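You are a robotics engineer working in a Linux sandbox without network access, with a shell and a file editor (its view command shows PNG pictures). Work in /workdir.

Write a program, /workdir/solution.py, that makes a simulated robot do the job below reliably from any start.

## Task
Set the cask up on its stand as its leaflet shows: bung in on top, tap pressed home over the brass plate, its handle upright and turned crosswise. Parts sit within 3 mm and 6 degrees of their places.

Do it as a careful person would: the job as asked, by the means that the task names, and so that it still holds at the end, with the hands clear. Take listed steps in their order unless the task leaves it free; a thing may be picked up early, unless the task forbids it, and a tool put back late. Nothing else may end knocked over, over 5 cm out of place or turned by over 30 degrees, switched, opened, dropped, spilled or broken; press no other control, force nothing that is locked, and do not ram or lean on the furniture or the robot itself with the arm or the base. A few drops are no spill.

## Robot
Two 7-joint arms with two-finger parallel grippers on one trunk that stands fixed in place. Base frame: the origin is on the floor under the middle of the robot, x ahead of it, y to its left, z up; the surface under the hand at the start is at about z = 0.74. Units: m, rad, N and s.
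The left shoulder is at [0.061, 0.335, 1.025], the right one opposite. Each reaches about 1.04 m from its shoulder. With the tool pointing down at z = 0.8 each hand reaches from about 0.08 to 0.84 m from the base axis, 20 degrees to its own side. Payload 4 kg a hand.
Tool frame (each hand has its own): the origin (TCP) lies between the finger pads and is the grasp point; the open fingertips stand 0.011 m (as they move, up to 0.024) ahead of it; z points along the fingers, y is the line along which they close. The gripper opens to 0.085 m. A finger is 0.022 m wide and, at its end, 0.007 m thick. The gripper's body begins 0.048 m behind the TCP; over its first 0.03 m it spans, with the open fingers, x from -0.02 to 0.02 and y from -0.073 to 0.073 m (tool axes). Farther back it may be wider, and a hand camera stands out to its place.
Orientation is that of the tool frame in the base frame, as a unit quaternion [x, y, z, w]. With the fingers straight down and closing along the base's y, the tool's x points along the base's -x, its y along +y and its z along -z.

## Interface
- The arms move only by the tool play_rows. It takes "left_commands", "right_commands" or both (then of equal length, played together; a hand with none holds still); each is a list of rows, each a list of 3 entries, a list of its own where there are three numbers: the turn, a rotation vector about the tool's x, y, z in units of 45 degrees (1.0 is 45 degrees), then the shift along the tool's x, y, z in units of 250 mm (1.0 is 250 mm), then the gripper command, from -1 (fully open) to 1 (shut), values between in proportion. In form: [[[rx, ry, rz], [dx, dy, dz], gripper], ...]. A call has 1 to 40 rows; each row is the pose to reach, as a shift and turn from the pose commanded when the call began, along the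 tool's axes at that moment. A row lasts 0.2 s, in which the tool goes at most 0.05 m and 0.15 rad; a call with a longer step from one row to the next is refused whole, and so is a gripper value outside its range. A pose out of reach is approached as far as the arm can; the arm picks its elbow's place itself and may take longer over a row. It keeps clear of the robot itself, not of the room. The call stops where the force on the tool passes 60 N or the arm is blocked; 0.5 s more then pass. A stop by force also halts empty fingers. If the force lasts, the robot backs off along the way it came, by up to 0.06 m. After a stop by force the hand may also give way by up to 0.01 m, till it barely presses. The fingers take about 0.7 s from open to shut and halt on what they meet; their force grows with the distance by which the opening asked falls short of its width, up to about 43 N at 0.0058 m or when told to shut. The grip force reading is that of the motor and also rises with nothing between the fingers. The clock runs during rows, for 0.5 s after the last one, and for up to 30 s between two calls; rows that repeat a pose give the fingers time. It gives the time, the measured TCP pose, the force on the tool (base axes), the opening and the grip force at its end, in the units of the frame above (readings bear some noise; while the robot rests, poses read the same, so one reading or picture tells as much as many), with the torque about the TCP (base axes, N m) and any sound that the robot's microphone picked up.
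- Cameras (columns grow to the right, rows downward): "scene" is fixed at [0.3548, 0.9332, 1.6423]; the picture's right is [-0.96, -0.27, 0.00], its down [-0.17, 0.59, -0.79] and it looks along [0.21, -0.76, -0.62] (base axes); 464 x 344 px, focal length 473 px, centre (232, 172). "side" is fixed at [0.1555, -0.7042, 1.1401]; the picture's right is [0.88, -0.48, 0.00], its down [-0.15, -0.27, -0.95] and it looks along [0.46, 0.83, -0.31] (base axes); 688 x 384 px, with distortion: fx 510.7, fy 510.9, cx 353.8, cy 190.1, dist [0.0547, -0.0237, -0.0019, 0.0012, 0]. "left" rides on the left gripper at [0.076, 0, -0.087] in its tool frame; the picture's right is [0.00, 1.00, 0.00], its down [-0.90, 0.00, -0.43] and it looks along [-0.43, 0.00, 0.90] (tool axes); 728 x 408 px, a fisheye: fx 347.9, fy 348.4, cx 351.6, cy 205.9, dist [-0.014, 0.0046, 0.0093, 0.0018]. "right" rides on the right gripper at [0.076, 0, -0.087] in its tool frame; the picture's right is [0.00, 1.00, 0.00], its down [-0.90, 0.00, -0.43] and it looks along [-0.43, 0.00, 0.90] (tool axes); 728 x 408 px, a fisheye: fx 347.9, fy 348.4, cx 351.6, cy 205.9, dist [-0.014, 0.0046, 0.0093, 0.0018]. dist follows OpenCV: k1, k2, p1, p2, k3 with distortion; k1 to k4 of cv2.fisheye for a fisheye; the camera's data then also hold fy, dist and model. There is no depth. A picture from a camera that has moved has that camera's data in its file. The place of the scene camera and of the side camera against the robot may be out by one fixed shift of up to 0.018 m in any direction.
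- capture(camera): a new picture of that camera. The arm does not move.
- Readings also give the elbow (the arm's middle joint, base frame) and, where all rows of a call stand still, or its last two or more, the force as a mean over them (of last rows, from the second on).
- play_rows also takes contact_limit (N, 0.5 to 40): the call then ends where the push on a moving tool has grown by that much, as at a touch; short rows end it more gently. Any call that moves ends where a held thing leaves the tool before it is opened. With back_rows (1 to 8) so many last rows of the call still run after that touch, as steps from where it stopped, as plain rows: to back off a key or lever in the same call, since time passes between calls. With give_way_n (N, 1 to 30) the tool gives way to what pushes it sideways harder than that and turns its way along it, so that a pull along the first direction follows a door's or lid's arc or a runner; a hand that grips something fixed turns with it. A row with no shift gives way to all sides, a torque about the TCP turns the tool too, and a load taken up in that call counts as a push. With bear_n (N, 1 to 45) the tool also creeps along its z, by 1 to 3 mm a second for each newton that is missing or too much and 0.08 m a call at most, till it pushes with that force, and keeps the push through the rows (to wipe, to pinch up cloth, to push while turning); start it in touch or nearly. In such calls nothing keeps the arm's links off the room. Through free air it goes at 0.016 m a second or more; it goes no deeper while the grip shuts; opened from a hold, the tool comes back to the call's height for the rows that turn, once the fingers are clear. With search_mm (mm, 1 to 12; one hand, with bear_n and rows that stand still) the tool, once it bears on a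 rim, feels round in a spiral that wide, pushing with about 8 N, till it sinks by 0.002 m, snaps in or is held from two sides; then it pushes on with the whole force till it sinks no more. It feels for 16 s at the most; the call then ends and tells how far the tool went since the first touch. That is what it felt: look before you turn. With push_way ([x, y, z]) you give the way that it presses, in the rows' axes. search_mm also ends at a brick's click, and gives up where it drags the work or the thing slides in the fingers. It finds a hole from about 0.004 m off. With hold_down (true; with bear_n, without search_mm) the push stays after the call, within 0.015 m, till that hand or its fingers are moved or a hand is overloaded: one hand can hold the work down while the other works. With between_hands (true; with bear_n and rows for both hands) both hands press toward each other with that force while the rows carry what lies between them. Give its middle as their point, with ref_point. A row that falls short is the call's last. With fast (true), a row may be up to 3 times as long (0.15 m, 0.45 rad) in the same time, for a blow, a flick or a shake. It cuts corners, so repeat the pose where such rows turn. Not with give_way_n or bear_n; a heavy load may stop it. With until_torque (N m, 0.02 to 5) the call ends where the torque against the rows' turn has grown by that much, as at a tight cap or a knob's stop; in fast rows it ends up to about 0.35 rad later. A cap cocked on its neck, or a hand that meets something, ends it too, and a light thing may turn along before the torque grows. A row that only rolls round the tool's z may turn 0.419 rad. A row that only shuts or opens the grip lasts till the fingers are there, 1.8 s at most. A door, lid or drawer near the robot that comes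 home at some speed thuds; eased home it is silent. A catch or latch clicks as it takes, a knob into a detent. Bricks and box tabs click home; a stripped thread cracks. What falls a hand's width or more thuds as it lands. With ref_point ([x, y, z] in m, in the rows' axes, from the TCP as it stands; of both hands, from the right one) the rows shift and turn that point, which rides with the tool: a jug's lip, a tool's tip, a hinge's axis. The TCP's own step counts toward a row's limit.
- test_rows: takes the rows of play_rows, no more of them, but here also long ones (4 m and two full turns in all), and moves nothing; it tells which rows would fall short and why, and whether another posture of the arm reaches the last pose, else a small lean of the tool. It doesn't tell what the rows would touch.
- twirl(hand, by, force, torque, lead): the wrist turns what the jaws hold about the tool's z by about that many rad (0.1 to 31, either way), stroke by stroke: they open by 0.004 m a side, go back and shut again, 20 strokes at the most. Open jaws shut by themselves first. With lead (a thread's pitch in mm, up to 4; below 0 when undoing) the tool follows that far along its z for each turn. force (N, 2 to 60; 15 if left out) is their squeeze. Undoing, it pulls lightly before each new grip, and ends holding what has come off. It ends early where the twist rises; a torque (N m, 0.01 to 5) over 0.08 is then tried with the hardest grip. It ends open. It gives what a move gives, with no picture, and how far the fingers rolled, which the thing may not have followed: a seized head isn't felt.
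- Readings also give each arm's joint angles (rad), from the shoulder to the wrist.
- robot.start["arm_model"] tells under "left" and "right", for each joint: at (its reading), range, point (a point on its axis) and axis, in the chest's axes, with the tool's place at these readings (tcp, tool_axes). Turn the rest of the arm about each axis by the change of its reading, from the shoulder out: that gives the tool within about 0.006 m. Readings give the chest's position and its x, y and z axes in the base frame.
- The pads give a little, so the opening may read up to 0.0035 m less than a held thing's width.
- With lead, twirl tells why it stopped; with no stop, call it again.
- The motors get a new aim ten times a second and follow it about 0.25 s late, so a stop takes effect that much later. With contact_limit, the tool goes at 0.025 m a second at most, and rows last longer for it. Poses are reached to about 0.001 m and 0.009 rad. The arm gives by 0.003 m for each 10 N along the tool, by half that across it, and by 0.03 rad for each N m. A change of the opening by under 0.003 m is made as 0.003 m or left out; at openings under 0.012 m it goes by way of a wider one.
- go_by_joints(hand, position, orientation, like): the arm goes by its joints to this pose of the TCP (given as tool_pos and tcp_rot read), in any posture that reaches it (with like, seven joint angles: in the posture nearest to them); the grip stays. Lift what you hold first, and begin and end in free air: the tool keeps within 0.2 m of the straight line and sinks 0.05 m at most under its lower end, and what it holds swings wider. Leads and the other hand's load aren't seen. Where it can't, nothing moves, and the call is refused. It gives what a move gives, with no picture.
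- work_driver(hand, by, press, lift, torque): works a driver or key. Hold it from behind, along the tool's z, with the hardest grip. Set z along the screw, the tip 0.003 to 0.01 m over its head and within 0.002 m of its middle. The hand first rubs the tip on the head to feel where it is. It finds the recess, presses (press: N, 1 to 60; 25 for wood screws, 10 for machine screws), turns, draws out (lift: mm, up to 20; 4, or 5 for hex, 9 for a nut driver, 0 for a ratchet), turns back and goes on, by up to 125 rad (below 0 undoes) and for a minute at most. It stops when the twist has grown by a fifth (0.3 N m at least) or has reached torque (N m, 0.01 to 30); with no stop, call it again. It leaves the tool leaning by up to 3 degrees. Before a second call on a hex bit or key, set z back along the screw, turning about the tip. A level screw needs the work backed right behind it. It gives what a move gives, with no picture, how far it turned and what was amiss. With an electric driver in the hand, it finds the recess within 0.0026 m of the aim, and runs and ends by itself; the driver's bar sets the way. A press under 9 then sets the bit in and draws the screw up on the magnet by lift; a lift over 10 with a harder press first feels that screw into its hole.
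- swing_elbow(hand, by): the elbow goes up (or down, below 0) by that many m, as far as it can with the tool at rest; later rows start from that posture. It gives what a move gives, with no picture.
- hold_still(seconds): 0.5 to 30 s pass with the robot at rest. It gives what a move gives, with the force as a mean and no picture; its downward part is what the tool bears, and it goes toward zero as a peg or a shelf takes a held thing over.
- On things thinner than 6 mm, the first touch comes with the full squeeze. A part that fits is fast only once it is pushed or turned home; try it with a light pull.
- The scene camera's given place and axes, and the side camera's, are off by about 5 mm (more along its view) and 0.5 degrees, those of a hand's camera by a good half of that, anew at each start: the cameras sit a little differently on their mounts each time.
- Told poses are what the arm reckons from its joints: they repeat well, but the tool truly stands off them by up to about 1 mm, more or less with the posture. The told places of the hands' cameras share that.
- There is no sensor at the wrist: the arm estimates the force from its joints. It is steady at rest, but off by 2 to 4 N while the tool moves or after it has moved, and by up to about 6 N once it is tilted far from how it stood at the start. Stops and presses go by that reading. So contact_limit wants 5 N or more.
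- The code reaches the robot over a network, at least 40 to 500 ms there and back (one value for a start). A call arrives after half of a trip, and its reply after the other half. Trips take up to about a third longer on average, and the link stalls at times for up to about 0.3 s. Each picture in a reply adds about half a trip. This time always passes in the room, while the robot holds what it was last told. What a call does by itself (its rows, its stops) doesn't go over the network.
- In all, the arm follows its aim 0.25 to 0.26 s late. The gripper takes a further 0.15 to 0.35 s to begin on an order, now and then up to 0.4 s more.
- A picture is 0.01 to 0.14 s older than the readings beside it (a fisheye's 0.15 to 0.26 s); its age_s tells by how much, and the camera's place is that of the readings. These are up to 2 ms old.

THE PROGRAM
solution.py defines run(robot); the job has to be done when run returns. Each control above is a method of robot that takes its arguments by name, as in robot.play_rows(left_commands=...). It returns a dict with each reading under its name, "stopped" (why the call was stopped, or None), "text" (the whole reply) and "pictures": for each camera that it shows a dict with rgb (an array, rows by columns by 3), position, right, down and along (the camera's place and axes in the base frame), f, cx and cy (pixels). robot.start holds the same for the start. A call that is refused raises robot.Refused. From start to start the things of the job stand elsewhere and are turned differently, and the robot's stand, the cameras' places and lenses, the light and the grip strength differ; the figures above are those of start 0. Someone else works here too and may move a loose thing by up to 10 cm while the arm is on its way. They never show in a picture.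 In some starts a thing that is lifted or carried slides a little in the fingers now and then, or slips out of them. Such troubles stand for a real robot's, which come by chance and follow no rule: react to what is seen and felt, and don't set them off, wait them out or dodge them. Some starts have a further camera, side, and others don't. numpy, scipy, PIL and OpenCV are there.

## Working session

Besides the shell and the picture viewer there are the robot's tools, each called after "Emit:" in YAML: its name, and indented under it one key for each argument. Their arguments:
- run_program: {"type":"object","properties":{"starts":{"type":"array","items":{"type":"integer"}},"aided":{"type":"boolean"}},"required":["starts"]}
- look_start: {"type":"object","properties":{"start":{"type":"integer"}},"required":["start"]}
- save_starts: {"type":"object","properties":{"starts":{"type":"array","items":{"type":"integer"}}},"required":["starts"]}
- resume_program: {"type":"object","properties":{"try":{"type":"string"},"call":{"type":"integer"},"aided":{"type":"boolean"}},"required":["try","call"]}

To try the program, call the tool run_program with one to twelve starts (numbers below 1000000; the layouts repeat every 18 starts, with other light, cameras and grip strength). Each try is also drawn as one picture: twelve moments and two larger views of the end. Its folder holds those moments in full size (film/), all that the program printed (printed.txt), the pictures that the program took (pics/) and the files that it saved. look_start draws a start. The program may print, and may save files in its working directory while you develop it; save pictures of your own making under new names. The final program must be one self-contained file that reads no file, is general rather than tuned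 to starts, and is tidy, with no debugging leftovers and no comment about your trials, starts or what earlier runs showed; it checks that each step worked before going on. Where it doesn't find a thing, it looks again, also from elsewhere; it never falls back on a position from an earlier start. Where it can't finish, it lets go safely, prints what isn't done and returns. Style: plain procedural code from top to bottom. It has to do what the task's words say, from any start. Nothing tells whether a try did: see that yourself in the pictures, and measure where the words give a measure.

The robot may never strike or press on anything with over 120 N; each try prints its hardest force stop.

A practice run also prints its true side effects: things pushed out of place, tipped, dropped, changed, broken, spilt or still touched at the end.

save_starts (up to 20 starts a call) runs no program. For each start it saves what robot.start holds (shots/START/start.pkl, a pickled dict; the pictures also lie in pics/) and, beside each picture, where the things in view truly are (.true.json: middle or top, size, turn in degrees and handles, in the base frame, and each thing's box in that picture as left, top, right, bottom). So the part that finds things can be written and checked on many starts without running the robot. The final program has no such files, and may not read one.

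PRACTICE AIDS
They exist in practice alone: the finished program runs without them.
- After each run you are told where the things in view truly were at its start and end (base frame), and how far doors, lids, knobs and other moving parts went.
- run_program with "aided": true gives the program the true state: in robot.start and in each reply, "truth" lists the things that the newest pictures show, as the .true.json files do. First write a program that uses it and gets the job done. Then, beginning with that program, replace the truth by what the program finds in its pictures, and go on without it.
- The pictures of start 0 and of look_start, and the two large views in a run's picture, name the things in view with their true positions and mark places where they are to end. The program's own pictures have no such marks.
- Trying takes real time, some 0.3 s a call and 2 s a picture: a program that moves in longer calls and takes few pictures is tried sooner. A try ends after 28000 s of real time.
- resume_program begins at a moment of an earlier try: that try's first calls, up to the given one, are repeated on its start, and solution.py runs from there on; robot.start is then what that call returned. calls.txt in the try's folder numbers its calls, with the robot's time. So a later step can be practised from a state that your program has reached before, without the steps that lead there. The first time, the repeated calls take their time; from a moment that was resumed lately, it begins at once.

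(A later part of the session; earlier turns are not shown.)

```bash
cd /workdir && cat src/a_geom.py src/b_shapes.py src/c_vision.py
```

```text
"""Sets the counter cask up as its leaflet shows: cradles, cask, tap, handle, bung.

Every part is found in the hand cameras' pictures by fitting its outline. Poses are 4 x 4
matrices in the base frame; a part's own frame has its origin in the middle of its box and
its axes as they lie in the finished assembly (x from the tap toward the far head, z up).
"""
from functools import cache
import heapq

import cv2
import numpy as np
from scipy.linalg import block_diag
from scipy.spatial.transform import Rotation

X, Y, Z = np.eye(3)
TABLE = 0.74
WIDE = 0.085
SIDE = {'right': -1, 'left': 1}

robot = None    # the robot's interface
now = {}        # its latest readings
aim = {}        # the pose last asked of each hand
asked = {}      # the opening last asked of each gripper
bias = {}       # the shift that makes each arm's readings agree with the right arm's
mount = {}      # the correction of each hand camera's told place
world = {}      # the pose of every part found so far
held = {}       # hand -> (part, the part's pose in the tool frame, its width between the pads)


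# ---------------------------------------------------------------- poses

def vec(*values):
    return np.array(values, float)


def unit(v):
    return v / (np.linalg.norm(v, axis=-1, keepdims=True) + 1e-12)


def shift(*offset):
    pose = np.eye(4)
    pose[:3, 3] = np.ravel(offset)
    return pose


def turn(axis, degrees):
    pose = np.eye(4)
    pose[:3, :3] = Rotation.from_rotvec(np.radians(degrees) * axis).as_matrix()
    return pose


def inverse(pose):
    return np.linalg.inv(pose)


def apply(pose, points):
    return points @ pose[:3, :3].T + pose[:3, 3]


def placed(pose, position):
    """The same orientation at another position."""
    pose = pose.copy()
    pose[:3, 3] = position
    return pose


def nudged(pose, twist):
    """The pose shifted by twist[:3] and turned about its origin by twist[3:] (base axes)."""
    pose = pose.copy()
    pose[:3, :3] = Rotation.from_rotvec(twist[3:]).as_matrix() @ pose[:3, :3]
    pose[:3, 3] += twist[:3]
    return pose


def difference(a, b):
    """The twist that takes pose a to pose b."""
    return np.r_[b[:3, 3] - a[:3, 3], Rotation.from_matrix(b[:3, :3] @ a[:3, :3].T).as_rotvec()]


def apart(a, b):
    """How far two poses are apart, in m and degrees."""
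    twist = difference(a, b)
    return np.linalg.norm(twist[:3]), np.degrees(np.linalg.norm(twist[3:]))


def heading(pose):
    return np.degrees(np.arctan2(pose[1, 0], pose[0, 0]))


DOWN = turn(Y, 180)


# ---------------------------------------------------------------- the parts' shapes

SLOTS = (0.07, -0.01)
# the leaflet's steps: each part, what it goes into and its place there
STEPS = {
    'first cradle': ('plinth', shift(SLOTS[0], 0, 0.027)),
    'second cradle': ('plinth', shift(SLOTS[1], 0, 0.027)),
    'cask': ('plinth', shift(0.03, 0, 0.089)),
    'tap': ('cask', shift(-0.0785, 0, 0)),
    'handle': ('tap', shift(-0.0092, 0, 0.004)),
    'bung': ('cask', shift(0, 0, 0.056)),
}
# which way a part goes in, and how far
ENTRY = {'cradle': (-Z, 0.013), 'tap': (X, 0.019), 'handle': (-Z, 0.032), 'bung': (-Z, 0.013)}
# the turns that leave a part looking the same
TWINS = {'cradle': [np.eye(4), turn(Z, 180)], 'cask': [np.eye(4)], 'tap': [np.eye(4), turn(X, 180)],
         'handle': [np.eye(4), turn(Z, 180)], 'bung': [turn(Z, a) for a in range(0, 360, 45)]}
ARC_RADIUS, ARC_MIDDLE = 0.054, 0.0617
# the holders and rails that are fixed on the board: middle and half sizes
FIXTURES = ([((-0.085, -0.23, 0.016), (0.013, 0.013, 0.011)), ((-0.085, -0.3, 0.01), (0.018, 0.018, 0.005))]
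            + [((x, -0.2, 0.009), (0.0035, 0.025, 0.004)) for x in (0.0197, 0.0403, 0.0947, 0.1153)]
            + [((0, y, 0.008), (0.045, 0.004, 0.003)) for y in (0.19, 0.25)])


def belly(x):
    """The cask's radius along its axis."""
    return 0.055 - 0.0088 * (x / 0.075) ** 2


def straight(a, b, face1, face2, step, rounding=0.0):
    """Samples of an edge as rows: point, tangent, the two faces' normals, rounding."""
    count = max(2, int(np.linalg.norm(b - a) / step))
    points = a + np.outer((np.arange(count) + 0.7) / (count + 0.4), b - a)
    return np.c_[points, np.tile(np.r_[unit(b - a), face1, face2, rounding], (count, 1))]


def circle(middle, axis, radius, step, face1, face2=None, rounding=0.0):
    """Samples of a round edge. A face is given as (outward, along the axis)."""
    count = max(16, int(2 * np.pi * radius / step))
    angle = np.arange(count)[:, None] * 2 * np.pi / count
    out = np.cos(angle) * Y + np.sin(angle) * np.cross(axis, Y)
    faces = [unit(f[0] * out + f[1] * axis) for f in (face1, face2 or face1)]
    return np.c_[middle + radius * out, np.cross(axis, out), faces[0], faces[1], np.full(count, rounding)]


def box(middle, half, step, rounding=0.0):
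    half, edges = vec(*half) - rounding, []
    for along, first, second in ((X, Y, Z), (Y, Z, X), (Z, X, Y)):
        for a in (first, -first):
            for b in (second, -second):
                corner = middle + (a + b) * half
                edges.append(straight(corner - along * half, corner + along * half, a, b, step, rounding))
    return edges


def plinth_edges():
    edges = box(vec(0, 0, 0), (0.105, 0.07, 0.009), 0.008)
    edges.append(circle(vec(-0.076, 0, 0.0096), Z, 0.022, 0.004, (0, 1)))
    for x in SLOTS:
        corners = [vec(x + a * 0.0064, b * 0.0504, 0.009) for a, b in ((-1, -1), (1, -1), (1, 1), (-1, 1))]
        edges += [straight(corners[i - 1], corners[i], Z, Z, 0.004) for i in range(4)]
    return edges


def cradle_edges():
    horn = np.arccos((ARC_MIDDLE - 0.031) / ARC_RADIUS)
    arc = [(ARC_RADIUS * np.sin(a), ARC_MIDDLE - ARC_RADIUS * np.cos(a)) for a in np.linspace(horn, -horn, 13)]
    profile = [vec(0, y, z) for y, z in [(-0.05, -0.031), (0.05, -0.031), (0.05, 0.031)] + arc + [(-0.05, 0.031)]]
    faces = [unit(np.cross(profile[i] - profile[i - 1], X)) for i in range(len(profile))]
    edges = []
    for i, corner in enumerate(profile):
        edges += [straight(profile[i - 1] + 0.006 * s, corner + 0.006 * s, faces[i], s, 0.004) for s in (X, -X)]
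        following = faces[(i + 1) % len(faces)]
        if faces[i] @ following < 0.9:
            edges.append(straight(corner - 0.006 * X, corner + 0.006 * X, faces[i], following, 0.003))
    return edges


def cask_edges():
    edges = []
    for s in (1, -1):
        for x in (0.024, 0.034, 0.062, 0.074):
            edges.append(circle(s * x * X, X, belly(x), 0.006, (1, s * 3.1 * x)))
        edges.append(circle(s * 0.0745 * X, X, 0.0455, 0.006, (1, s * 0.2), (0, s), 0.0005))
        edges.append(circle(s * 0.075 * X, X, 0.0398, 0.008, (0, s)))
    hole = circle(vec(0, 0, 0), Z, 0.0103, 0.0012, (0, 1))
    hole[:, 2] = np.sqrt(belly(hole[:, 0]) ** 2 - hole[:, 1] ** 2) - 0.0002
    return edges + [hole, circle(-0.0684 * X, X, 0.007, 0.0012, (0, -1))]


def tap_edges():
    return box(vec(-0.0095, 0, 0), (0.0195, 0.011, 0.011), 0.003) + [
        circle(vec(-0.0092, 0, s * 0.011), Z, 0.0052, 0.0015, (0, s)) for s in (1, -1)] + [
        circle(0.027 * X, X, 0.0051, 0.003, (1, 0), (0, 1), 0.0015)]


def handle_edges():
    return box(vec(0, 0, 0.0162), (0.0063, 0.0177, 0.0087), 0.002, 0.002) + [
        circle(-0.0222 * Z, Z, 0.0027, 0.002, (1, 0), (0, -1), 0.002)]


def bung_edges():
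    return [circle(0.0128 * Z, Z, 0.014, 0.002, (1, 0), (0, 1), 0.002),
            circle(-0.0002 * Z, Z, 0.014, 0.002, (1, 0), (0, -1), 0.002),
            circle(-0.012 * Z, Z, 0.008, 0.002, (1, 0), (0, -1), 0.002)]


def board_edges():
    return [e for e in box(vec(0, 0, 0), (0.1643, 0.3843, 0.005), 0.015) if e[:, 2].min() > 0]


def leaflet_edges():
    corners = [vec(x, y, z) for x, y, z in ((0, -0.21, 0), (0, 0.21, 0), (0.1345, 0.21, 0.265), (0.1345, -0.21, 0.265))]
    return [straight(corners[i - 1], corners[i], Z, Z, 0.012) for i in range(4)]


def round_side(axis, stations, radius):
    """The side of a turned piece: its axis, stations along it, and the radius and slope at each."""
    radius = np.broadcast_to(radius, stations.shape)
    return axis, stations, radius, np.gradient(radius, stations)


STAVES = np.linspace(-0.072, 0.072, 25)
SHAPES = {
    'board': (board_edges(), []),
    'leaflet': (leaflet_edges(), []),
    'plinth': (plinth_edges(), []),
    'cradle': (cradle_edges(), []),
    'cask': (cask_edges(), [round_side(X, STAVES, belly(STAVES))]),
    'tap': (tap_edges(), [round_side(X, np.linspace(0.012, 0.026, 6), 0.0066)]),
    'handle': (handle_edges(), [round_side(Z, np.linspace(-0.021, 0.005, 14), 0.0047)]),
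    'bung': (bung_edges(), [round_side(Z, np.linspace(0.001, 0.012, 6), 0.016),
                            round_side(Z, np.linspace(-0.011, -0.004, 4), 0.01)]),
}
EDGES = {name: np.vstack(shape[0]) for name, shape in SHAPES.items()}
SIZE = {name: np.linalg.norm(edges[:, :3], axis=1).max() for name, edges in EDGES.items()}


def kind(name):
    return name.split()[-1]


def box_distance(points, middle, half):
    q = np.abs(points - middle) - half
    return np.linalg.norm(np.maximum(q, 0), axis=-1) + np.minimum(q.max(-1), 0)


def rod_distance(points, axis, start, end, radius):
    along = points @ axis
    across = np.linalg.norm(points - along[..., None] * axis, axis=-1)
    return box_distance(np.stack([along, across], -1), ((start + end) / 2, 0), ((end - start) / 2, radius))


def distance(name, points):
    """The signed distance from points in a part's own frame to its surface."""
    name = kind(name)
    if name == 'board':
        solids = FIXTURES + [((0, 0, 0), (0.1643, 0.3843, 0.005))]
        return np.min([box_distance(points, *solid) for solid in solids], 0)
    if name == 'leaflet':
        return np.maximum(box_distance(points, (0.1, 0, 0.13), (0.1, 0.21, 0.135)), points @ vec(-0.892, 0, 0.453))
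    if name == 'plinth':
        return box_distance(points, 0, (0.105, 0.07, 0.009))
    if name == 'cradle':
        hollow = ARC_RADIUS - np.hypot(points[..., 1], points[..., 2] - ARC_MIDDLE)
        return np.maximum(box_distance(points, 0, (0.006, 0.05, 0.031)), hollow)
    if name == 'cask':
        length, across = np.abs(points[..., 0]), np.hypot(points[..., 1], points[..., 2])
        solid = np.maximum(length - 0.075, across - belly(np.minimum(length, 0.075)))
        return np.maximum(solid, np.minimum(length - 0.0684, 0.0398 - across))
    if name == 'tap':
        return np.minimum(box_distance(points, (-0.0095, 0, 0), (0.0195, 0.011, 0.011)),
                          rod_distance(points, X, 0, 0.027, 0.0051) - 0.0015)
    if name == 'handle':
        return np.minimum(box_distance(points, (0, 0, 0.0162), (0.0043, 0.0157, 0.0067)) - 0.002,
                          rod_distance(points, Z, -0.0222, 0.01, 0.0027) - 0.002)
    return np.minimum(rod_distance(points, Z, -0.0002, 0.0128, 0.014) - 0.002,
                      rod_distance(points, Z, -0.012, 0, 0.008) - 0.002)


def outline(name, eye):
    """The edges of a part that show from eye (in its own frame): points and tangents."""
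    edges = EDGES[kind(name)]
    sight = unit(eye - edges[:, :3])
    first, second = (sight * edges[:, 6:9]).sum(1), (sight * edges[:, 9:12]).sum(1)
    rounded = edges[:, 12] > 0
    shows = np.where(rounded, first * second < 0, np.maximum(first, second) > 0.12)
    edges, sight = edges[shows], sight[shows]
    out = unit(np.cross(edges[:, 3:6], sight))
    out *= np.sign((out * (edges[:, 6:9] + edges[:, 9:12])).sum(1, keepdims=True))
    points, tangents = [edges[:, :3] + edges[:, 12:] * out], [edges[:, 3:6]]
    for axis, stations, radius, slope in SHAPES[kind(name)][1]:
        radial = eye - (eye @ axis) * axis
        cosine = (radius + slope * (eye @ axis - stations)) / (np.linalg.norm(radial) + 1e-9)
        grazes = np.abs(cosine) < 0.95
        for side in (1, -1):
            out = (np.outer(cosine[grazes], unit(radial))
                   + np.outer(side * np.sqrt(1 - cosine[grazes] ** 2), np.cross(axis, unit(radial))))
            points.append(np.outer(stations[grazes], axis) + radius[grazes, None] * out)
            tangents.append(unit(np.cross(out - np.outer(slope[grazes], axis), eye - points[-1])))
    points, tangents = np.vstack(points), np.vstack(tangents)
    rays = points[:, None] + unit(eye - points)[:, None] * np.geomspace(0.001, 0.08, 14)[:, None]
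    free = distance(name, rays).min(1) > -0.0003
    return points[free], tangents[free]


def finger_reach(opening):
    """How far the fingertips stand ahead of the TCP."""
    return np.sqrt(0.0565 ** 2 - (opening / 2 - 0.005) ** 2) - 0.0315


def hand_boxes(opening):
    """Boxes (middle, half sizes) round a gripper, its wrist and its camera, in the tool frame."""
    tip, inner = finger_reach(opening), opening / 2
    boxes = [((0, 0, -0.064), (0.02, max(0.064, inner + 0.031), 0.016)),
             ((0, 0, -0.15), (0.047, 0.047, 0.072)),
             ((0.083, 0, -0.101), (0.024, 0.022, 0.024)),
             ((0.06, 0, -0.17), (0.035, 0.046, 0.025))]
    for s in (1, -1):
        boxes += [((0, s * (inner + 0.004), tip - 0.019), (0.011, 0.004, 0.019)),
                  ((0, s * (inner + 0.011), tip - 0.026), (0.008, 0.004, 0.014)),
                  ((0, s * (inner + 0.011), tip - 0.054), (0.019, 0.012, 0.016)),
                  ((0, s * (inner + 0.028), tip - 0.06), (0.014, 0.008, 0.012))]
    return boxes
# ---------------------------------------------------------------- pictures

def make_view(hand, picture, tool, opening):
    """A hand camera's picture with all that is needed to measure in it."""
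    told = np.eye(4)
    u, _, v = np.linalg.svd(np.stack([picture['right'], picture['down'], picture['along']], 1))
    told[:3, :3], told[:3, 3] = u @ v, picture['position']
    image = cv2.GaussianBlur(np.asarray(picture['rgb'], np.float32), (0, 0), 0.6)
    return {'hand': hand, 'told': told, 'tool': tool, 'opening': opening, 'image': image,
            'carried': {name: world[name] for name, _, _ in held.values()},
            'focal': vec(picture['f'], picture['fy']), 'centre': vec(picture['cx'], picture['cy']),
            'dist': vec(*picture['dist'])}


def camera(view):
    return shift(bias[view['hand']]) @ view['told'] @ mount[view['hand']]


def project(view, points):
    local = apply(inverse(camera(view)), points)
    across = np.hypot(local[..., 0], local[..., 1]) + 1e-12
    angle = np.arctan2(across, local[..., 2])
    square, k = np.minimum(angle, 1.3) ** 2, view['dist']
    angle = angle * (1 + square * (k[0] + square * (k[1] + square * (k[2] + square * k[3]))))
    return local[..., :2] * (angle / across)[..., None] * view['focal'] + view['centre']


def in_frame(view, pixels):
    rows, columns = view['image'].shape[:2]
    return ((pixels > 3).all(-1) & (pixels < (columns - 4, rows - 4)).all(-1)
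            & (np.linalg.norm((pixels - view['centre']) / view['focal'], axis=-1) < 1.02))


def in_sight(view, points, name=None):
    """Which points are in the picture, hidden neither by the gripper nor by another part."""
    eye = camera(view)[:3, 3]
    free = in_frame(view, project(view, points))
    to_tool = inverse(shift(bias[view['hand']]) @ view['tool'])
    start = apply(to_tool, eye)
    ways = apply(to_tool, points) - start + 1e-9
    boxes = np.array(hand_boxes(view['opening']))[[0, *range(4, 12)]]
    reach = np.sort([(boxes[:, 0] + side * (boxes[:, 1] + 0.0005) - start) / ways[:, None] for side in (1, -1)], 0)
    enter, leave = reach[0].max(2), reach[1].min(2)
    free &= ~((enter < leave) & (enter > 0) & (enter < 0.995)).any(1)
    ways = unit(eye - points)
    for other, pose in {**world, **view['carried']}.items():
        along = np.maximum(0, ((pose[:3, 3] - points) * ways).sum(1))
        near = free & (np.linalg.norm(points + along[:, None] * ways - pose[:3, 3], axis=1) < SIZE[kind(other)] + 0.003)
        if other != name and near.any():
            steps = np.geomspace(0.002, 0.05, 10)
            if SIZE[kind(other)] < 0.1:
                steps = np.maximum(0.002, along[near, None] + np.linspace(-1, 1, 21) * SIZE[kind(other)])
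            rays = points[near, None] + ways[near, None] * steps[..., None]
            free[near] = (distance(other, apply(inverse(pose), rays)) > np.minimum(0.001, 0.1 * steps - 0.0008)).all(1)
    return free


def visible_outline(view, name, pose):
    points, tangents = outline(name, apply(inverse(pose), camera(view)[:3, 3]))
    points, tangents = apply(pose, points), tangents @ pose[:3, :3].T
    free = in_sight(view, points, name)
    return points[free], tangents[free]


def normals_at(view, points, tangents):
    pixels = project(view, points)
    along = unit(project(view, points + 0.0002 * tangents) - pixels)
    return pixels, along[:, ::-1] * (1, -1)


def match_edges(view, points, tangents, span):
    """For each point the offset (px, along its normal) of the best edge within span, and its strength."""
    pixels, normals = normals_at(view, points, tangents)
    offsets = np.arange(-span - 1.5, span + 1.6, 0.5)
    profile = 0
    for aside in (-1.5, 0, 1.5):
        line = (pixels + aside * normals[:, ::-1] * (1, -1))[:, None] + normals[:, None] * offsets[:, None]
        line = line.astype(np.float32)
        profile += cv2.remap(view['image'], line[..., 0], line[..., 1], cv2.INTER_CUBIC,
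                             borderMode=cv2.BORDER_REPLICATE) / 3
    slope = np.linalg.norm(profile[:, 2:] - profile[:, :-2], axis=2)
    contrast = slope / (profile[:, 1:-1].mean(2) + 40)
    middle = slope[:, 1:-1]
    peaks = (middle >= slope[:, :-2]) & (middle > slope[:, 2:])
    offsets = offsets[2:-2]
    merit = peaks * np.minimum(contrast[:, 1:-1], 0.25) * np.exp(-0.7 * (offsets / span) ** 2)
    best, row = merit.argmax(1), np.arange(len(points))
    before, at, after = slope[row, best], slope[row, best + 1], slope[row, best + 2]
    fine = np.clip(0.25 * (before - after) / np.minimum(before - 2 * at + after, -1e-6), -0.25, 0.25)
    strength = np.clip((contrast[row, best + 1] - 0.025) / 0.06, 0, 1) * peaks[row, best]
    return pixels, normals, offsets[best] + fine, strength


def fit(views, freedom, spans=(7, 5, 3, 2, 2), calibrate=None):
    """Moves parts in world till their outlines lie on the pictures' edges.

    freedom gives for each part a matrix whose columns are the twists by which it may be off.
    With calibrate, that hand's camera mount is corrected too. Returns for each part the share
    of its visible outline that lies on an edge.
    """
    names = list(freedom)
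    sigma = block_diag(*freedom.values(), loose(4, 4, 0.4, 0.4))
    moved, support = np.zeros(len(sigma)), {}
    if calibrate:
        moved[-6:] = np.linalg.solve(sigma[-6:, -6:], difference(np.eye(4), mount[calibrate]))
    for span in spans:
        rows, misses, weights = [], [], []
        hits = {name: [] for name in names}
        for view in views:
            eye = camera(view)
            for index, name in enumerate(names):
                points, tangents = visible_outline(view, name, world[name])
                if len(points) < 4:
                    continue
                pixels, normals, offset, strength = match_edges(view, points, tangents, span)
                pull = np.stack([((project(view, points + 1e-5 * a) - pixels) * normals).sum(1) / 1e-5
                                 for a in (X, Y, Z)], 1)
                row = np.zeros((len(points), len(sigma)))
                row[:, 6 * index:6 * index + 6] = np.c_[pull, np.cross(points - world[name][:3, 3], pull)]
                if view['hand'] == calibrate:
                    row[:, -6:] = -np.c_[pull @ eye[:3, :3], np.cross(points - eye[:3, 3], pull) @ eye[:3, :3]]
                rows.append(row @ sigma)
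                misses.append(offset)
                weights.append(strength)
                hits[name].append(strength * (np.abs(offset) < 1.5))
        support = {n: np.concatenate(h).sum() / max(20, sum(map(len, h))) if h else 0.0 for n, h in hits.items()}
        if not rows:
            break
        rows, misses, weights = np.vstack(rows), np.concatenate(misses), np.concatenate(weights)
        step = np.zeros(len(sigma))
        for scale in (span, span / 2, span / 3, span / 4):
            weighted = rows.T * weights / (1 + ((misses - rows @ step) / scale) ** 2) ** 2
            step = np.linalg.solve(weighted @ rows + np.eye(len(sigma)), weighted @ misses - moved)
        moved += step
        step = sigma @ step
        for index, name in enumerate(names):
            world[name] = nudged(world[name], step[6 * index:6 * index + 6])
        if calibrate:
            mount[calibrate] = nudged(mount[calibrate], step[-6:])
    return support


def loose(level, height, tilt, yaw):
    """How far a part may be off: across and up (mm), tilted and turned (degrees)."""
    return np.diag(np.r_[vec(level, level, height) / 1000, np.radians([tilt, tilt, yaw])])
```

```bash
cd /workdir && cat src/d_search.py src/e_motion.py src/f_room.py src/g_find.py
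```

```text
# ---------------------------------------------------------------- searching

UPRIGHT, ON_BACK, ON_SIDE, UPENDED = np.eye(4), turn(Y, -90), turn(X, 90), turn(X, 180)
# the ways in which a part can lie: orientation, the height of its origin, the span of distinct yaws
RESTS = {
    'board': [(UPRIGHT, 0.005, 20)],
    'leaflet': [(UPRIGHT, 0.0, 50)],
    'plinth': [(UPRIGHT, 0.019, 90)],
    'cask': [(UPRIGHT, 0.0534, 180)],
    'cradle': [(UPRIGHT, 0.031, 180), (ON_BACK, 0.006, 360), (ON_SIDE, 0.05, 360), (UPENDED, 0.031, 180)],
    'tap': [(UPRIGHT, 0.011, 360), (ON_SIDE, 0.011, 360), (ON_BACK, 0.029, 180)],
    'handle': [(UPRIGHT, 0.025, 180), (ON_BACK, 0.006, 360), (ON_SIDE, 0.018, 360), (UPENDED, 0.025, 180)],
    'bung': [(UPRIGHT, 0.015, 1), (UPENDED, 0.015, 1), (ON_BACK, 0.016, 360)],
}


def ground(points):
    """The height of the table, board or plinth under points."""
    height = np.full(points.shape[:-1], TABLE)
    for name, half in (('board', (0.165, 0.385, 0.005)), ('plinth', (0.105, 0.07, 0.009))):
        if name in world:
            local = apply(inverse(world[name]), points)
            height[(np.abs(local[..., :2]) < half[:2]).all(-1)] += 2 * half[2]
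    return height


def prepare(view):
    """Adds to a view what searching needs: edge strength and direction, busy spots, the board's green."""
    if 'green' in view:
        return
    image = cv2.GaussianBlur(view['image'], (0, 0), 0.6)
    dx, dy = (cv2.Sobel(image, -1, *order) / 8 for order in ((1, 0), (0, 1)))
    xx, yy, xy = (dx * dx).sum(2), (dy * dy).sum(2), (dx * dy).sum(2)
    strength = np.clip((np.sqrt(xx + yy) / (image.mean(2) + 40) - 0.012) / 0.04, 0, 1)
    angle = np.arctan2(2 * xy, xx - yy) / 2
    total, cosine, sine = (cv2.blur(strength * part, (61, 61)) for part in (1, np.cos(2 * angle), np.sin(2 * angle)))
    colours = view['image'][::6, ::6].reshape(-1, 3) + 10
    colours = colours[(colours[:, 1] > min(70, colours[:, 1].mean())) & (colours[:, 1] < 262)]
    warmth = colours[:, 0] / colours[:, 1]
    view.update(strength=strength, angle=angle, busy=total - np.hypot(cosine, sine) > 0.03,
                green=np.median(colours[warmth <= np.percentile(warmth, 15)], 0))


def edge_maps(view, spread):
    """For eight directions, how near each pixel is to an edge that faces that way."""
    if ('edges', spread) not in view:
        disc = cv2.getStructuringElement(cv2.MORPH_ELLIPSE, (2 * spread - 1,) * 2)
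        maps = [view['strength'] * np.cos(view['angle'] - k * np.pi / 8) ** 10 for k in range(8)]
        maps = np.stack([cv2.blur(cv2.dilate(one, disc), (3, 3)) for one in maps])
        view['edges', spread] = (100 * (maps - 0.4 * np.roll(maps, 4, 0))).astype(np.int8)
    return view['edges', spread]


def might_be(view, name, points):
    """Whether the picture shows that part's kind of wood at points, judged against the green board."""
    prepare(view)
    column, row = np.clip(project(view, points).round().astype(int), 0, np.array(view['busy'].shape[::-1]) - 1).T
    red, green, _ = np.log((view['image'][row, column] + 10) / view['green']).T
    if kind(name) in ('board', 'leaflet'):
        return np.ones(len(points), bool)
    dark = (red - green > 0.12) & (green < 0.2)
    wood = dark if kind(name) in ('plinth', 'cradle', 'handle') else (red - green > 0.06) | (green > 0.2)
    return wood & (view['busy'][row, column] | (SIZE[kind(name)] > 0.07))


def score_places(view, name, orientation, places, step):
    """How well the part's outline meets the picture's edges at each of some neighbouring places."""
    middle, eye = places.mean(0), camera(view)[:3, 3]
    pose = placed(orientation, middle)
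    points, tangents = outline(name, apply(inverse(pose), eye))
    every = 1 + len(points) // 70
    points, tangents = apply(pose, points[::every]), tangents[::every] @ pose[:3, :3].T
    total = len(points)
    if SIZE[kind(name)] > 0.1:
        free = in_sight(view, points, name)
        points, tangents = points[free], tangents[free]
    if len(points) < 10:
        return 0
    pixels, normals = normals_at(view, points, tangents)
    slopes = np.stack([project(view, points + 0.01 * a) - project(view, points - 0.01 * a) for a in (X, Y, Z)])
    pixels = (pixels + np.tensordot((places - middle) / 0.02, slopes, 1)).round().astype(int)
    spread = int(np.clip(0.55 * step * view['focal'][0] / np.linalg.norm(eye - middle) + 1, 2, 6))
    maps = edge_maps(view, spread)
    facing = np.round(np.arctan2(normals[:, 1], normals[:, 0]) * 8 / np.pi).astype(int) % 8
    inside = (pixels >= 0).all(-1) & (pixels < maps.shape[:0:-1]).all(-1)
    pixels *= inside[..., None]
    return (maps[facing, pixels[..., 1], pixels[..., 0]] * inside).sum(1, dtype=float) / (100 * max(len(points), total / 2))


def candidates(views, name, rest, low, high):
    """The most promising poses of a part lying in one way within a rectangle, best first."""
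    orientation, height, span = rest
    step = float(np.clip(SIZE[kind(name)] / 11, 0.003, 0.008))
    grid = np.stack(np.meshgrid(np.arange(low[0], high[0], step), np.arange(low[1], high[1], step), [0.0]), -1)
    places = grid.reshape(-1, 3)
    small = SIZE[kind(name)] < 0.1
    places[:, 2] = height + (ground(places) if small else TABLE)
    wood = np.array([might_be(view, name, places) for view in views])
    framed = np.array([in_frame(view, project(view, places)) for view in views])
    keep = (wood & framed).sum(0) > 0.4 * framed.sum(0)
    places, wood, seen = places[keep], wood[:, keep], framed[:, keep]
    if small and len(places):
        seen = np.array([in_sight(view, places, name) for view in views])
    keep = (wood & seen).sum(0) > 0.7 * seen.sum(0)
    places, seen = places[keep], seen[:, keep]
    count = int(np.ceil(np.radians(span) * SIZE[kind(name)] / (2 * step)))
    turns = [turn(Z, span * ((k + 0.5) / count - 0.5)) @ orientation for k in range(count)]
    scores = np.zeros((count, len(places)))
    tiles = np.unique(places[:, :2] // (16 * step), axis=0, return_inverse=True)[1].ravel()
    for tile in np.unique(tiles):
        here = np.flatnonzero(tiles == tile)
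        away = vec(*[np.linalg.norm(camera(view)[:3, 3] - places[here[0]]) for view in views])
        best = np.argsort(-seen[:, here].mean(1) / away)[:4]
        for view, visible in zip([views[i] for i in best], seen[best][:, here]):
            if visible.any():
                for k in range(count):
                    scores[k, here] += visible * score_places(view, name, turns[k], places[here], step)
        scores[:, here] /= seen[best][:, here].sum(0) + 0.3
    found = []
    while len(found) < 5 and scores.size and scores.max() > 0.15:
        k, best = np.unravel_index(scores.argmax(), scores.shape)
        found.append((scores[k, best], placed(turns[k], places[best])))
        alike = np.abs(np.arange(count) - k) <= count // 8 + 1
        scores[np.ix_(alike, np.linalg.norm(places - places[best], axis=1) < 0.012)] = 0
    return found


def overlap(name):
    """How deep a part, as it stands in world, reaches into another."""
    points = apply(world[name], EDGES[kind(name)][:, :3])
    return -min([distance(other, apply(inverse(pose), points)).min()
                 for other, pose in world.items() if other != name] + [0])


def search(views, name, low, high, enough=0.75):
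    """Looks for a part within a rectangle of the table. Sets its pose and returns the fit's support, or 0."""
    before = world.pop(name, None)
    best, best_pose = 0.5, None
    for rest in RESTS[kind(name)]:
        found = candidates(views, name, rest, low, high)
        for score, world[name] in found:
            if score > 0.7 * found[0][0]:
                support = fit(views, {name: loose(5, 0.3, 0.3, 8)}, (6, 4, 3, 2))[name]
                if support < enough:
                    support = fit(views, {name: loose(4, 3, 8, 8)}, (4, 3, 2))[name] - 0.03
                if support > best and overlap(name) < 0.004:
                    best, best_pose = support, world[name]
        world.pop(name, None)
        if best > enough:
            break
    if best_pose is not None or before is not None:
        world[name] = before if best_pose is None else best_pose
    return best if best_pose is not None else 0


def find_roll(views):
    """Rolls the cask's pose till its bung hole lies on the dark spot. Returns whether that shows."""
    spots = vec(*[(x, 0, 0.055) for x in (0, 0.005, -0.005, 0.016, -0.016)], (0, 0.006, 0.0547), (0, -0.006, 0.0547))
    shades = {}
    for angle in range(-180, 180, 3):
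        pose = world['cask'] @ turn(X, angle)
        points, seen = apply(pose, spots), []
        for view in views:
            facing = unit(camera(view)[:3, 3] - points[0]) @ pose[:3, 2] > 0.3
            if facing and in_sight(view, points, 'cask').all():
                column, row = project(view, points).round().astype(int).T
                red = view['image'][row, column, 0]
                seen.append(red[[0, 1, 2, 5, 6]].mean() / (red[3:5].min() + 1))
        if seen:
            shades[angle] = np.mean(seen)
    dark = [a for a in shades if shades[a] < min(0.65, min(shades.values()) + 0.08)]
    if dark:
        world['cask'] = world['cask'] @ turn(X, min(dark, key=lambda a: abs(a - np.median(dark))))
    return bool(dark)


def refit(views, name, freedom, enough=0.55):
    """Corrects a part's pose from pictures. Returns False, changing nothing, if it is not there."""
    before, results = world[name], []
    for spans in ((5, 3, 2, 2), (14, 10, 6, 4, 2, 2)):
        world[name] = before
        support = fit(views, {name: freedom}, spans)[name]
        if name == 'cask' and support > 0.4 and find_roll(views):
            support = fit(views, {name: freedom}, (4, 3, 2, 2))[name]
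        results.append((support - 0.02 * len(results), world[name]))
        if support > 0.85:
            break
    support, pose = max(results, key=lambda result: result[0])
    world[name] = pose if support > enough else before
    return support > enough


# ---------------------------------------------------------------- moving

class Trouble(Exception):
    """A step did not go as it should."""


def note(reply):
    """Takes over a reply's readings; held parts ride with their hand."""
    now.update(reply)
    for hand, (name, grasp, _) in held.items():
        world[name] = tool(hand) @ grasp


def tool(hand):
    pose = shift(bias[hand] + now[hand + '_tool_pos'])
    pose[:3, :3] = Rotation.from_quat(now[hand + '_tcp_rot']).as_matrix()
    return pose


def force(hand):
    return vec(*now[hand + '_wrist_force'])


def width(hand):
    return now[hand + '_width']


def wrist_angles(hand, pose):
    """A tool pose's yaw, counted within the range of that wrist, and its lean (a rotation vector)."""
    quaternion = Rotation.from_matrix((pose @ DOWN)[:3, :3]).as_quat()
    middle = 115 * SIDE[hand]
    yaw = (np.degrees(2 * np.arctan2(quaternion[2], quaternion[3])) - middle + 180) % 360 + middle - 180
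    return yaw, Rotation.from_matrix((pose @ DOWN @ turn(Z, -yaw))[:3, :3]).as_rotvec()


def between(hand, a, b, share):
    (yaw_a, lean_a), (yaw_b, lean_b) = wrist_angles(hand, a), wrist_angles(hand, b)
    upright = placed(turn(Z, yaw_a + share * (yaw_b - yaw_a)) @ DOWN, a[:3, 3])
    return nudged(upright, np.r_[share * (b[:3, 3] - a[:3, 3]), lean_a + share * (lean_b - lean_a)])


def stretch(hand, a, b, pace):
    """How many rows it takes from a to b, at pace m a row."""
    (yaw_a, lean_a), (yaw_b, lean_b) = wrist_angles(hand, a), wrist_angles(hand, b)
    angle = np.radians(abs(yaw_b - yaw_a)) + np.linalg.norm(lean_b - lean_a)
    return max(1, int(np.ceil(max(apart(a, b)[0] / pace, angle / min(0.14, 7 * pace)) - 1e-6)))


def as_rows(start, poses, opening):
    twists = [difference(np.eye(4), inverse(start) @ pose) for pose in poses]
    jaws = float(np.clip(1 - 2 * opening / WIDE, -1, 1))
    return [[(t[3:] / (np.pi / 4)).tolist(), (t[:3] / 0.25).tolist(), jaws] for t in twists]


def drive(ways, pace=0.04, rest=0):
    """Takes each hand's aim through its list of poses, both in step. Returns whether nothing stopped it."""
    rows = {hand: [] for hand in ways}
    for leg in range(max(map(len, ways.values()))):
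        ends = {hand: (([aim[hand]] + way)[min(leg, len(way))], way[min(leg, len(way) - 1)])
                for hand, way in ways.items()}
        count = max(stretch(hand, a, b, pace) for hand, (a, b) in ends.items())
        for hand, (a, b) in ends.items():
            rows[hand] += [between(hand, a, b, (k + 1) / count) for k in range(count)]
    rows = {hand: poses + poses[-1:] * rest for hand, poses in rows.items()}
    for first in range(0, max(map(len, rows.values())), 40):
        note(robot.play_rows(**{hand + '_commands': as_rows(aim[hand], poses[first:first + 40], asked[hand])
                                for hand, poses in rows.items()}))
        if now['stopped']:
            aim.update({hand: tool(hand) for hand in SIDE})
            return False
        aim.update({hand: poses[first:first + 40][-1] for hand, poses in rows.items()})
    return True


def move(hand, *poses, pace=0.04, rest=0):
    """Moves a hand through free air and checks that it arrives."""
    if not drive({hand: list(poses)}, pace, rest):
        raise Trouble('the %s arm was stopped: %s' % (hand, now['stopped']))
    off, angle = apart(tool(hand), poses[-1])
    if off > 0.006 or angle > 4:
        aim[hand] = tool(hand)
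        raise Trouble('the %s hand did not reach its pose' % hand)


def settle(hand, pose, within=0.0003, tries=4):
    """Corrects a hand's aim till the hand is measured at the pose."""
    for _ in range(tries):
        off, angle = apart(tool(hand), pose)
        if off < within and angle < 600 * within:
            break
        if not drive({hand: [nudged(aim[hand], difference(tool(hand), pose))]}, pace=0.005):
            raise Trouble('the %s arm was stopped: %s' % (hand, now['stopped']))


def jaws(hand, opening):
    asked[hand] = opening
    drive({hand: [aim[hand]]}, rest=3)


def reachable(hand, poses):
    """Whether the arm can follow these poses from where it is."""
    rows = []
    for a, b in zip([aim[hand]] + poses, poses):
        count = 1 + stretch(hand, a, b, 0.1) // 10
        rows += [between(hand, a, b, (k + 1) / count) for k in range(count)]
    try:
        reply = robot.test_rows(**{hand + '_commands': as_rows(aim[hand], rows, asked[hand])})
    except robot.Refused:
        return False
    return 'fall short' not in reply['text']


def look(hand):
    picture = robot.capture(camera=hand)['pictures'][hand]
    return make_view(hand, picture, shift(-bias[hand]) @ tool(hand), width(hand))


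def viewpoint(target, yaw, lean, away):
    """The tool pose from which its camera sees the target in the upper middle of the picture."""
    pose = turn(Z, yaw) @ turn(Y, -lean) @ DOWN
    return placed(pose, target - apply(pose, vec(0.076, 0, -0.087) + away * vec(-0.33, 0, 0.944)))


# ---------------------------------------------------------------- keeping clear

@cache
def hand_points(millimetres):
    """Points on the surface of a hand with that opening."""
    points = []
    for middle, half in hand_boxes(millimetres / 1000):
        step = 0.005 if max(half) < 0.02 else 0.016
        lattice = np.stack(np.meshgrid(*[np.linspace(-1, 1, 2 + int(2 * h / step)) for h in half]), -1).reshape(-1, 3)
        points.append(middle + lattice[np.abs(lattice).max(1) > 0.999] * half)
    return np.vstack(points)


def gaps(pose, opening, ignore=(), load=None):
    """The room between a hand at this pose (with a load: its name and grasp) and each thing."""
    points = hand_points(round(opening * 1000))
    if load:
        points = np.vstack([points, apply(load[1], EDGES[kind(load[0])][:, :3])])
    points = apply(pose, points)
    room = {'table': points[:, 2].min() - TABLE}
    for name, place in world.items():
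        if name not in ignore:
            near = points[points[:, 2] < 0.81] if name in ('board', 'plinth') else points
            if SIZE[kind(name)] < 0.1:
                near = points[np.linalg.norm(points - place[:3, 3], axis=1) < SIZE[kind(name)] + 0.03]
            room[name] = distance(name, apply(inverse(place), near)).min() if len(near) else 0.03
    return room


def tightness(*rooms):
    """A cost for passing close to things; infinite where the hand would touch one."""
    least = [min(room.get(name, 1) for room in rooms) for name in set().union(*rooms)]
    return np.inf if min(least) < 0.001 else sum(3 * max(0, 1 - gap / 0.007) ** 2 for gap in least)


def room_for(hand, pose):
    load = held.get(hand)
    return min(gaps(pose, width(hand) if load else max(width(hand), asked[hand]), load[:1] if load else (), load).values())


def route(hand, start, end):
    """The lowest way from start to end that rises, crosses clear of everything and comes down."""
    top = max(start[2, 3], end[2, 3])
    for height in np.arange(top, max(top, 1.0) + 0.01, 0.02):
        a, b = (placed(pose, (pose[0, 3], pose[1, 3], height)) for pose in (start, end))
        count = stretch(hand, a, b, 0.025)
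        if all(room_for(hand, between(hand, a, b, k / count)) > 0.014 for k in range(count + 1)):
            break
    return [a, b, end]


def travel(hand, end, pace=0.04):
    """Takes a hand over the parts to a pose, by another posture of the arm if need be."""
    way = route(hand, aim[hand], end)
    if reachable(hand, way):
        move(hand, *way, pace=pace, rest=1)
        return
    high = [placed(pose, (pose[0, 3], pose[1, 3], max(pose[2, 3], 1.0))) for pose in (aim[hand], end)]
    way = [high[0], parking(hand), high[1], end]
    if not reachable(hand, way):
        raise Trouble('the %s hand cannot get where it is needed' % hand)
    move(hand, *way, pace=pace, rest=1)


def parking(hand):
    return shift(0.4, 0.05 + 0.38 * SIDE[hand], 1.06) @ turn(Z, 70 * SIDE[hand]) @ DOWN


def park(hand):
    if apart(aim[hand], parking(hand))[0] > 0.01:
        move(hand, *route(hand, aim[hand], parking(hand))[:2], parking(hand))


def other(hand):
    return 'left' if hand == 'right' else 'right'


# ---------------------------------------------------------------- looking round

def look_at(hand, target, yaw, lean, away):
    """A list with one picture of the target, or an empty one if the hand cannot get there."""
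    pose = viewpoint(target, yaw, lean, away)
    while room_for(hand, pose) < 0.025 and pose[2, 3] < 1.1:
        pose = shift(0, 0, 0.02) @ pose
    way = route(hand, aim[hand], pose)
    if not reachable(hand, way):
        return []
    park(other(hand))
    move(hand, *way, rest=2)
    return [look(hand)]


def look_round(target, away):
    """Pictures of a spot from three sides."""
    hand = next(iter(held), 'right' if target[1] < world['board'][1, 3] + 0.1 else 'left')
    views = []
    for yaw, lean in sorted(((15, 5), (95, 0), (175, -15)),
                            key=lambda v: abs(v[0] - abs(wrist_angles(hand, aim[hand])[0]))):
        views += look_at(hand, target, yaw * SIDE[hand], lean, away)
    return views


def on_board(x, y, z=0.015):
    return apply(world['board'], vec(x, y, z))


def find(name, views=(), near=None):
    """Finds a part: in the given pictures, then in new ones near its last place, then all over the table."""
    everywhere = on_board(-0.22, -0.48), on_board(0.28, 0.48)
    views, support = list(views), 0
    nearby = (near - 0.15, near + 0.15) if near is not None else everywhere
    if views:
        support = search(views, name, *nearby)
    spots = ([] if near is None else [near]) + [on_board(0, y) for y in (-0.26, 0.26, 0)]
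    for spot in spots:
        if support > 0.72:
            break
        views += look_round(world[name][:3, 3] if support > 0.6 and spot is spots[0] else spot, 0.3)
        support = search(views, name, *(nearby if spot is near else everywhere))
    if support < 0.55:
        world.pop(name, None)
        raise Trouble('the %s is nowhere to be seen' % name)
    if name == 'cask':
        refit(views, name, loose(3, 1, 5, 3))


def find_board():
    """Finds the board with the plinth on it, from above."""
    for x, height in ((0.37, 1.09), (0.3, 1.12), (0.45, 1.1)):
        drive({hand: [shift(x, 0.05 + 0.19 * side, height) @ turn(Z, 8 * side) @ DOWN]
               for hand, side in SIDE.items()}, rest=2)
        views = [look(hand) for hand in SIDE]
        if search(views, 'plinth', (0.25, -0.25), (0.75, 0.35), 0.5):
            middle = world['plinth'][:3, 3]
            if search(views, 'board', middle - 0.02, middle + 0.02, 0.5) or search(views, 'board', middle - 0.12, middle + 0.12, 0.5):
                return views
    raise Trouble('the board and the plinth are nowhere to be seen')


def calibrate(hand, views):
    """Corrects a hand camera's mount from its pictures of the plinth and the board."""
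    own = [view for view in views if view['hand'] == hand]
    for name, height in (('board', 0.005), ('plinth', 0.019)):
        world[name] = shift(*world[name][:2, 3], TABLE + height) @ turn(Z, heading(world[name]))
    fit(own, {'plinth': loose(5, 0, 0, 2), 'board': loose(5, 0.3, 0, 2)}, (12, 9, 6, 4, 3, 2, 2), calibrate=hand)


def survey():
    """Calibrates both hand cameras and finds every part."""
    views = find_board()
    for hand, x, y, yaw, lean, away in (
            ('left', 0.06, 0.1, 10, 20, 0.42), ('left', 0, 0.04, 90, 0, 0.3), ('left', 0, 0.04, 170, -10, 0.3),
            ('right', 0.06, -0.16, -10, 20, 0.4), ('right', 0.02, -0.22, -90, 0, 0.33),
            ('right', 0.06, -0.22, -180, -15, 0.33), ('right', 0, 0, -170, -10, 0.26),
            ('right', 0, 0, -90, 0, 0.26), ('right', 0, 0, -10, 0, 0.26)):
        views += look_at(hand, on_board(x, y), yaw, lean, away)
    calibrate('left', views)
    by_left = world['plinth']
    calibrate('right', views)
    bias['left'] = world['plinth'][:3, 3] - by_left[:3, 3]
    aim['left'] = shift(bias['left']) @ aim['left']
    if search(views, 'leaflet', on_board(0.18, -0.25), on_board(0.36, 0.25), 0.6) < 0.6:
        world['leaflet'] = world['board'] @ shift(0.22, 0, -0.005)
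    usual = {'cask': (0, 0.22), 'first cradle': (0.105, -0.2), 'second cradle': (0.03, -0.2), 'tap': (-0.089, -0.16)}
    missing = [name for name, place in usual.items()
               if search(views, name, on_board(*place) - 0.012, on_board(*place) + 0.012) < 0.7]
    for name in missing:
        world.pop(name, None)
    for name in missing + ['bung', 'handle']:
        if search(views, name, on_board(-0.17, -0.39), on_board(0.17, 0.39)) < 0.72:
            find(name, views)
    refit(views, 'cask', loose(3, 1, 5, 3))
```

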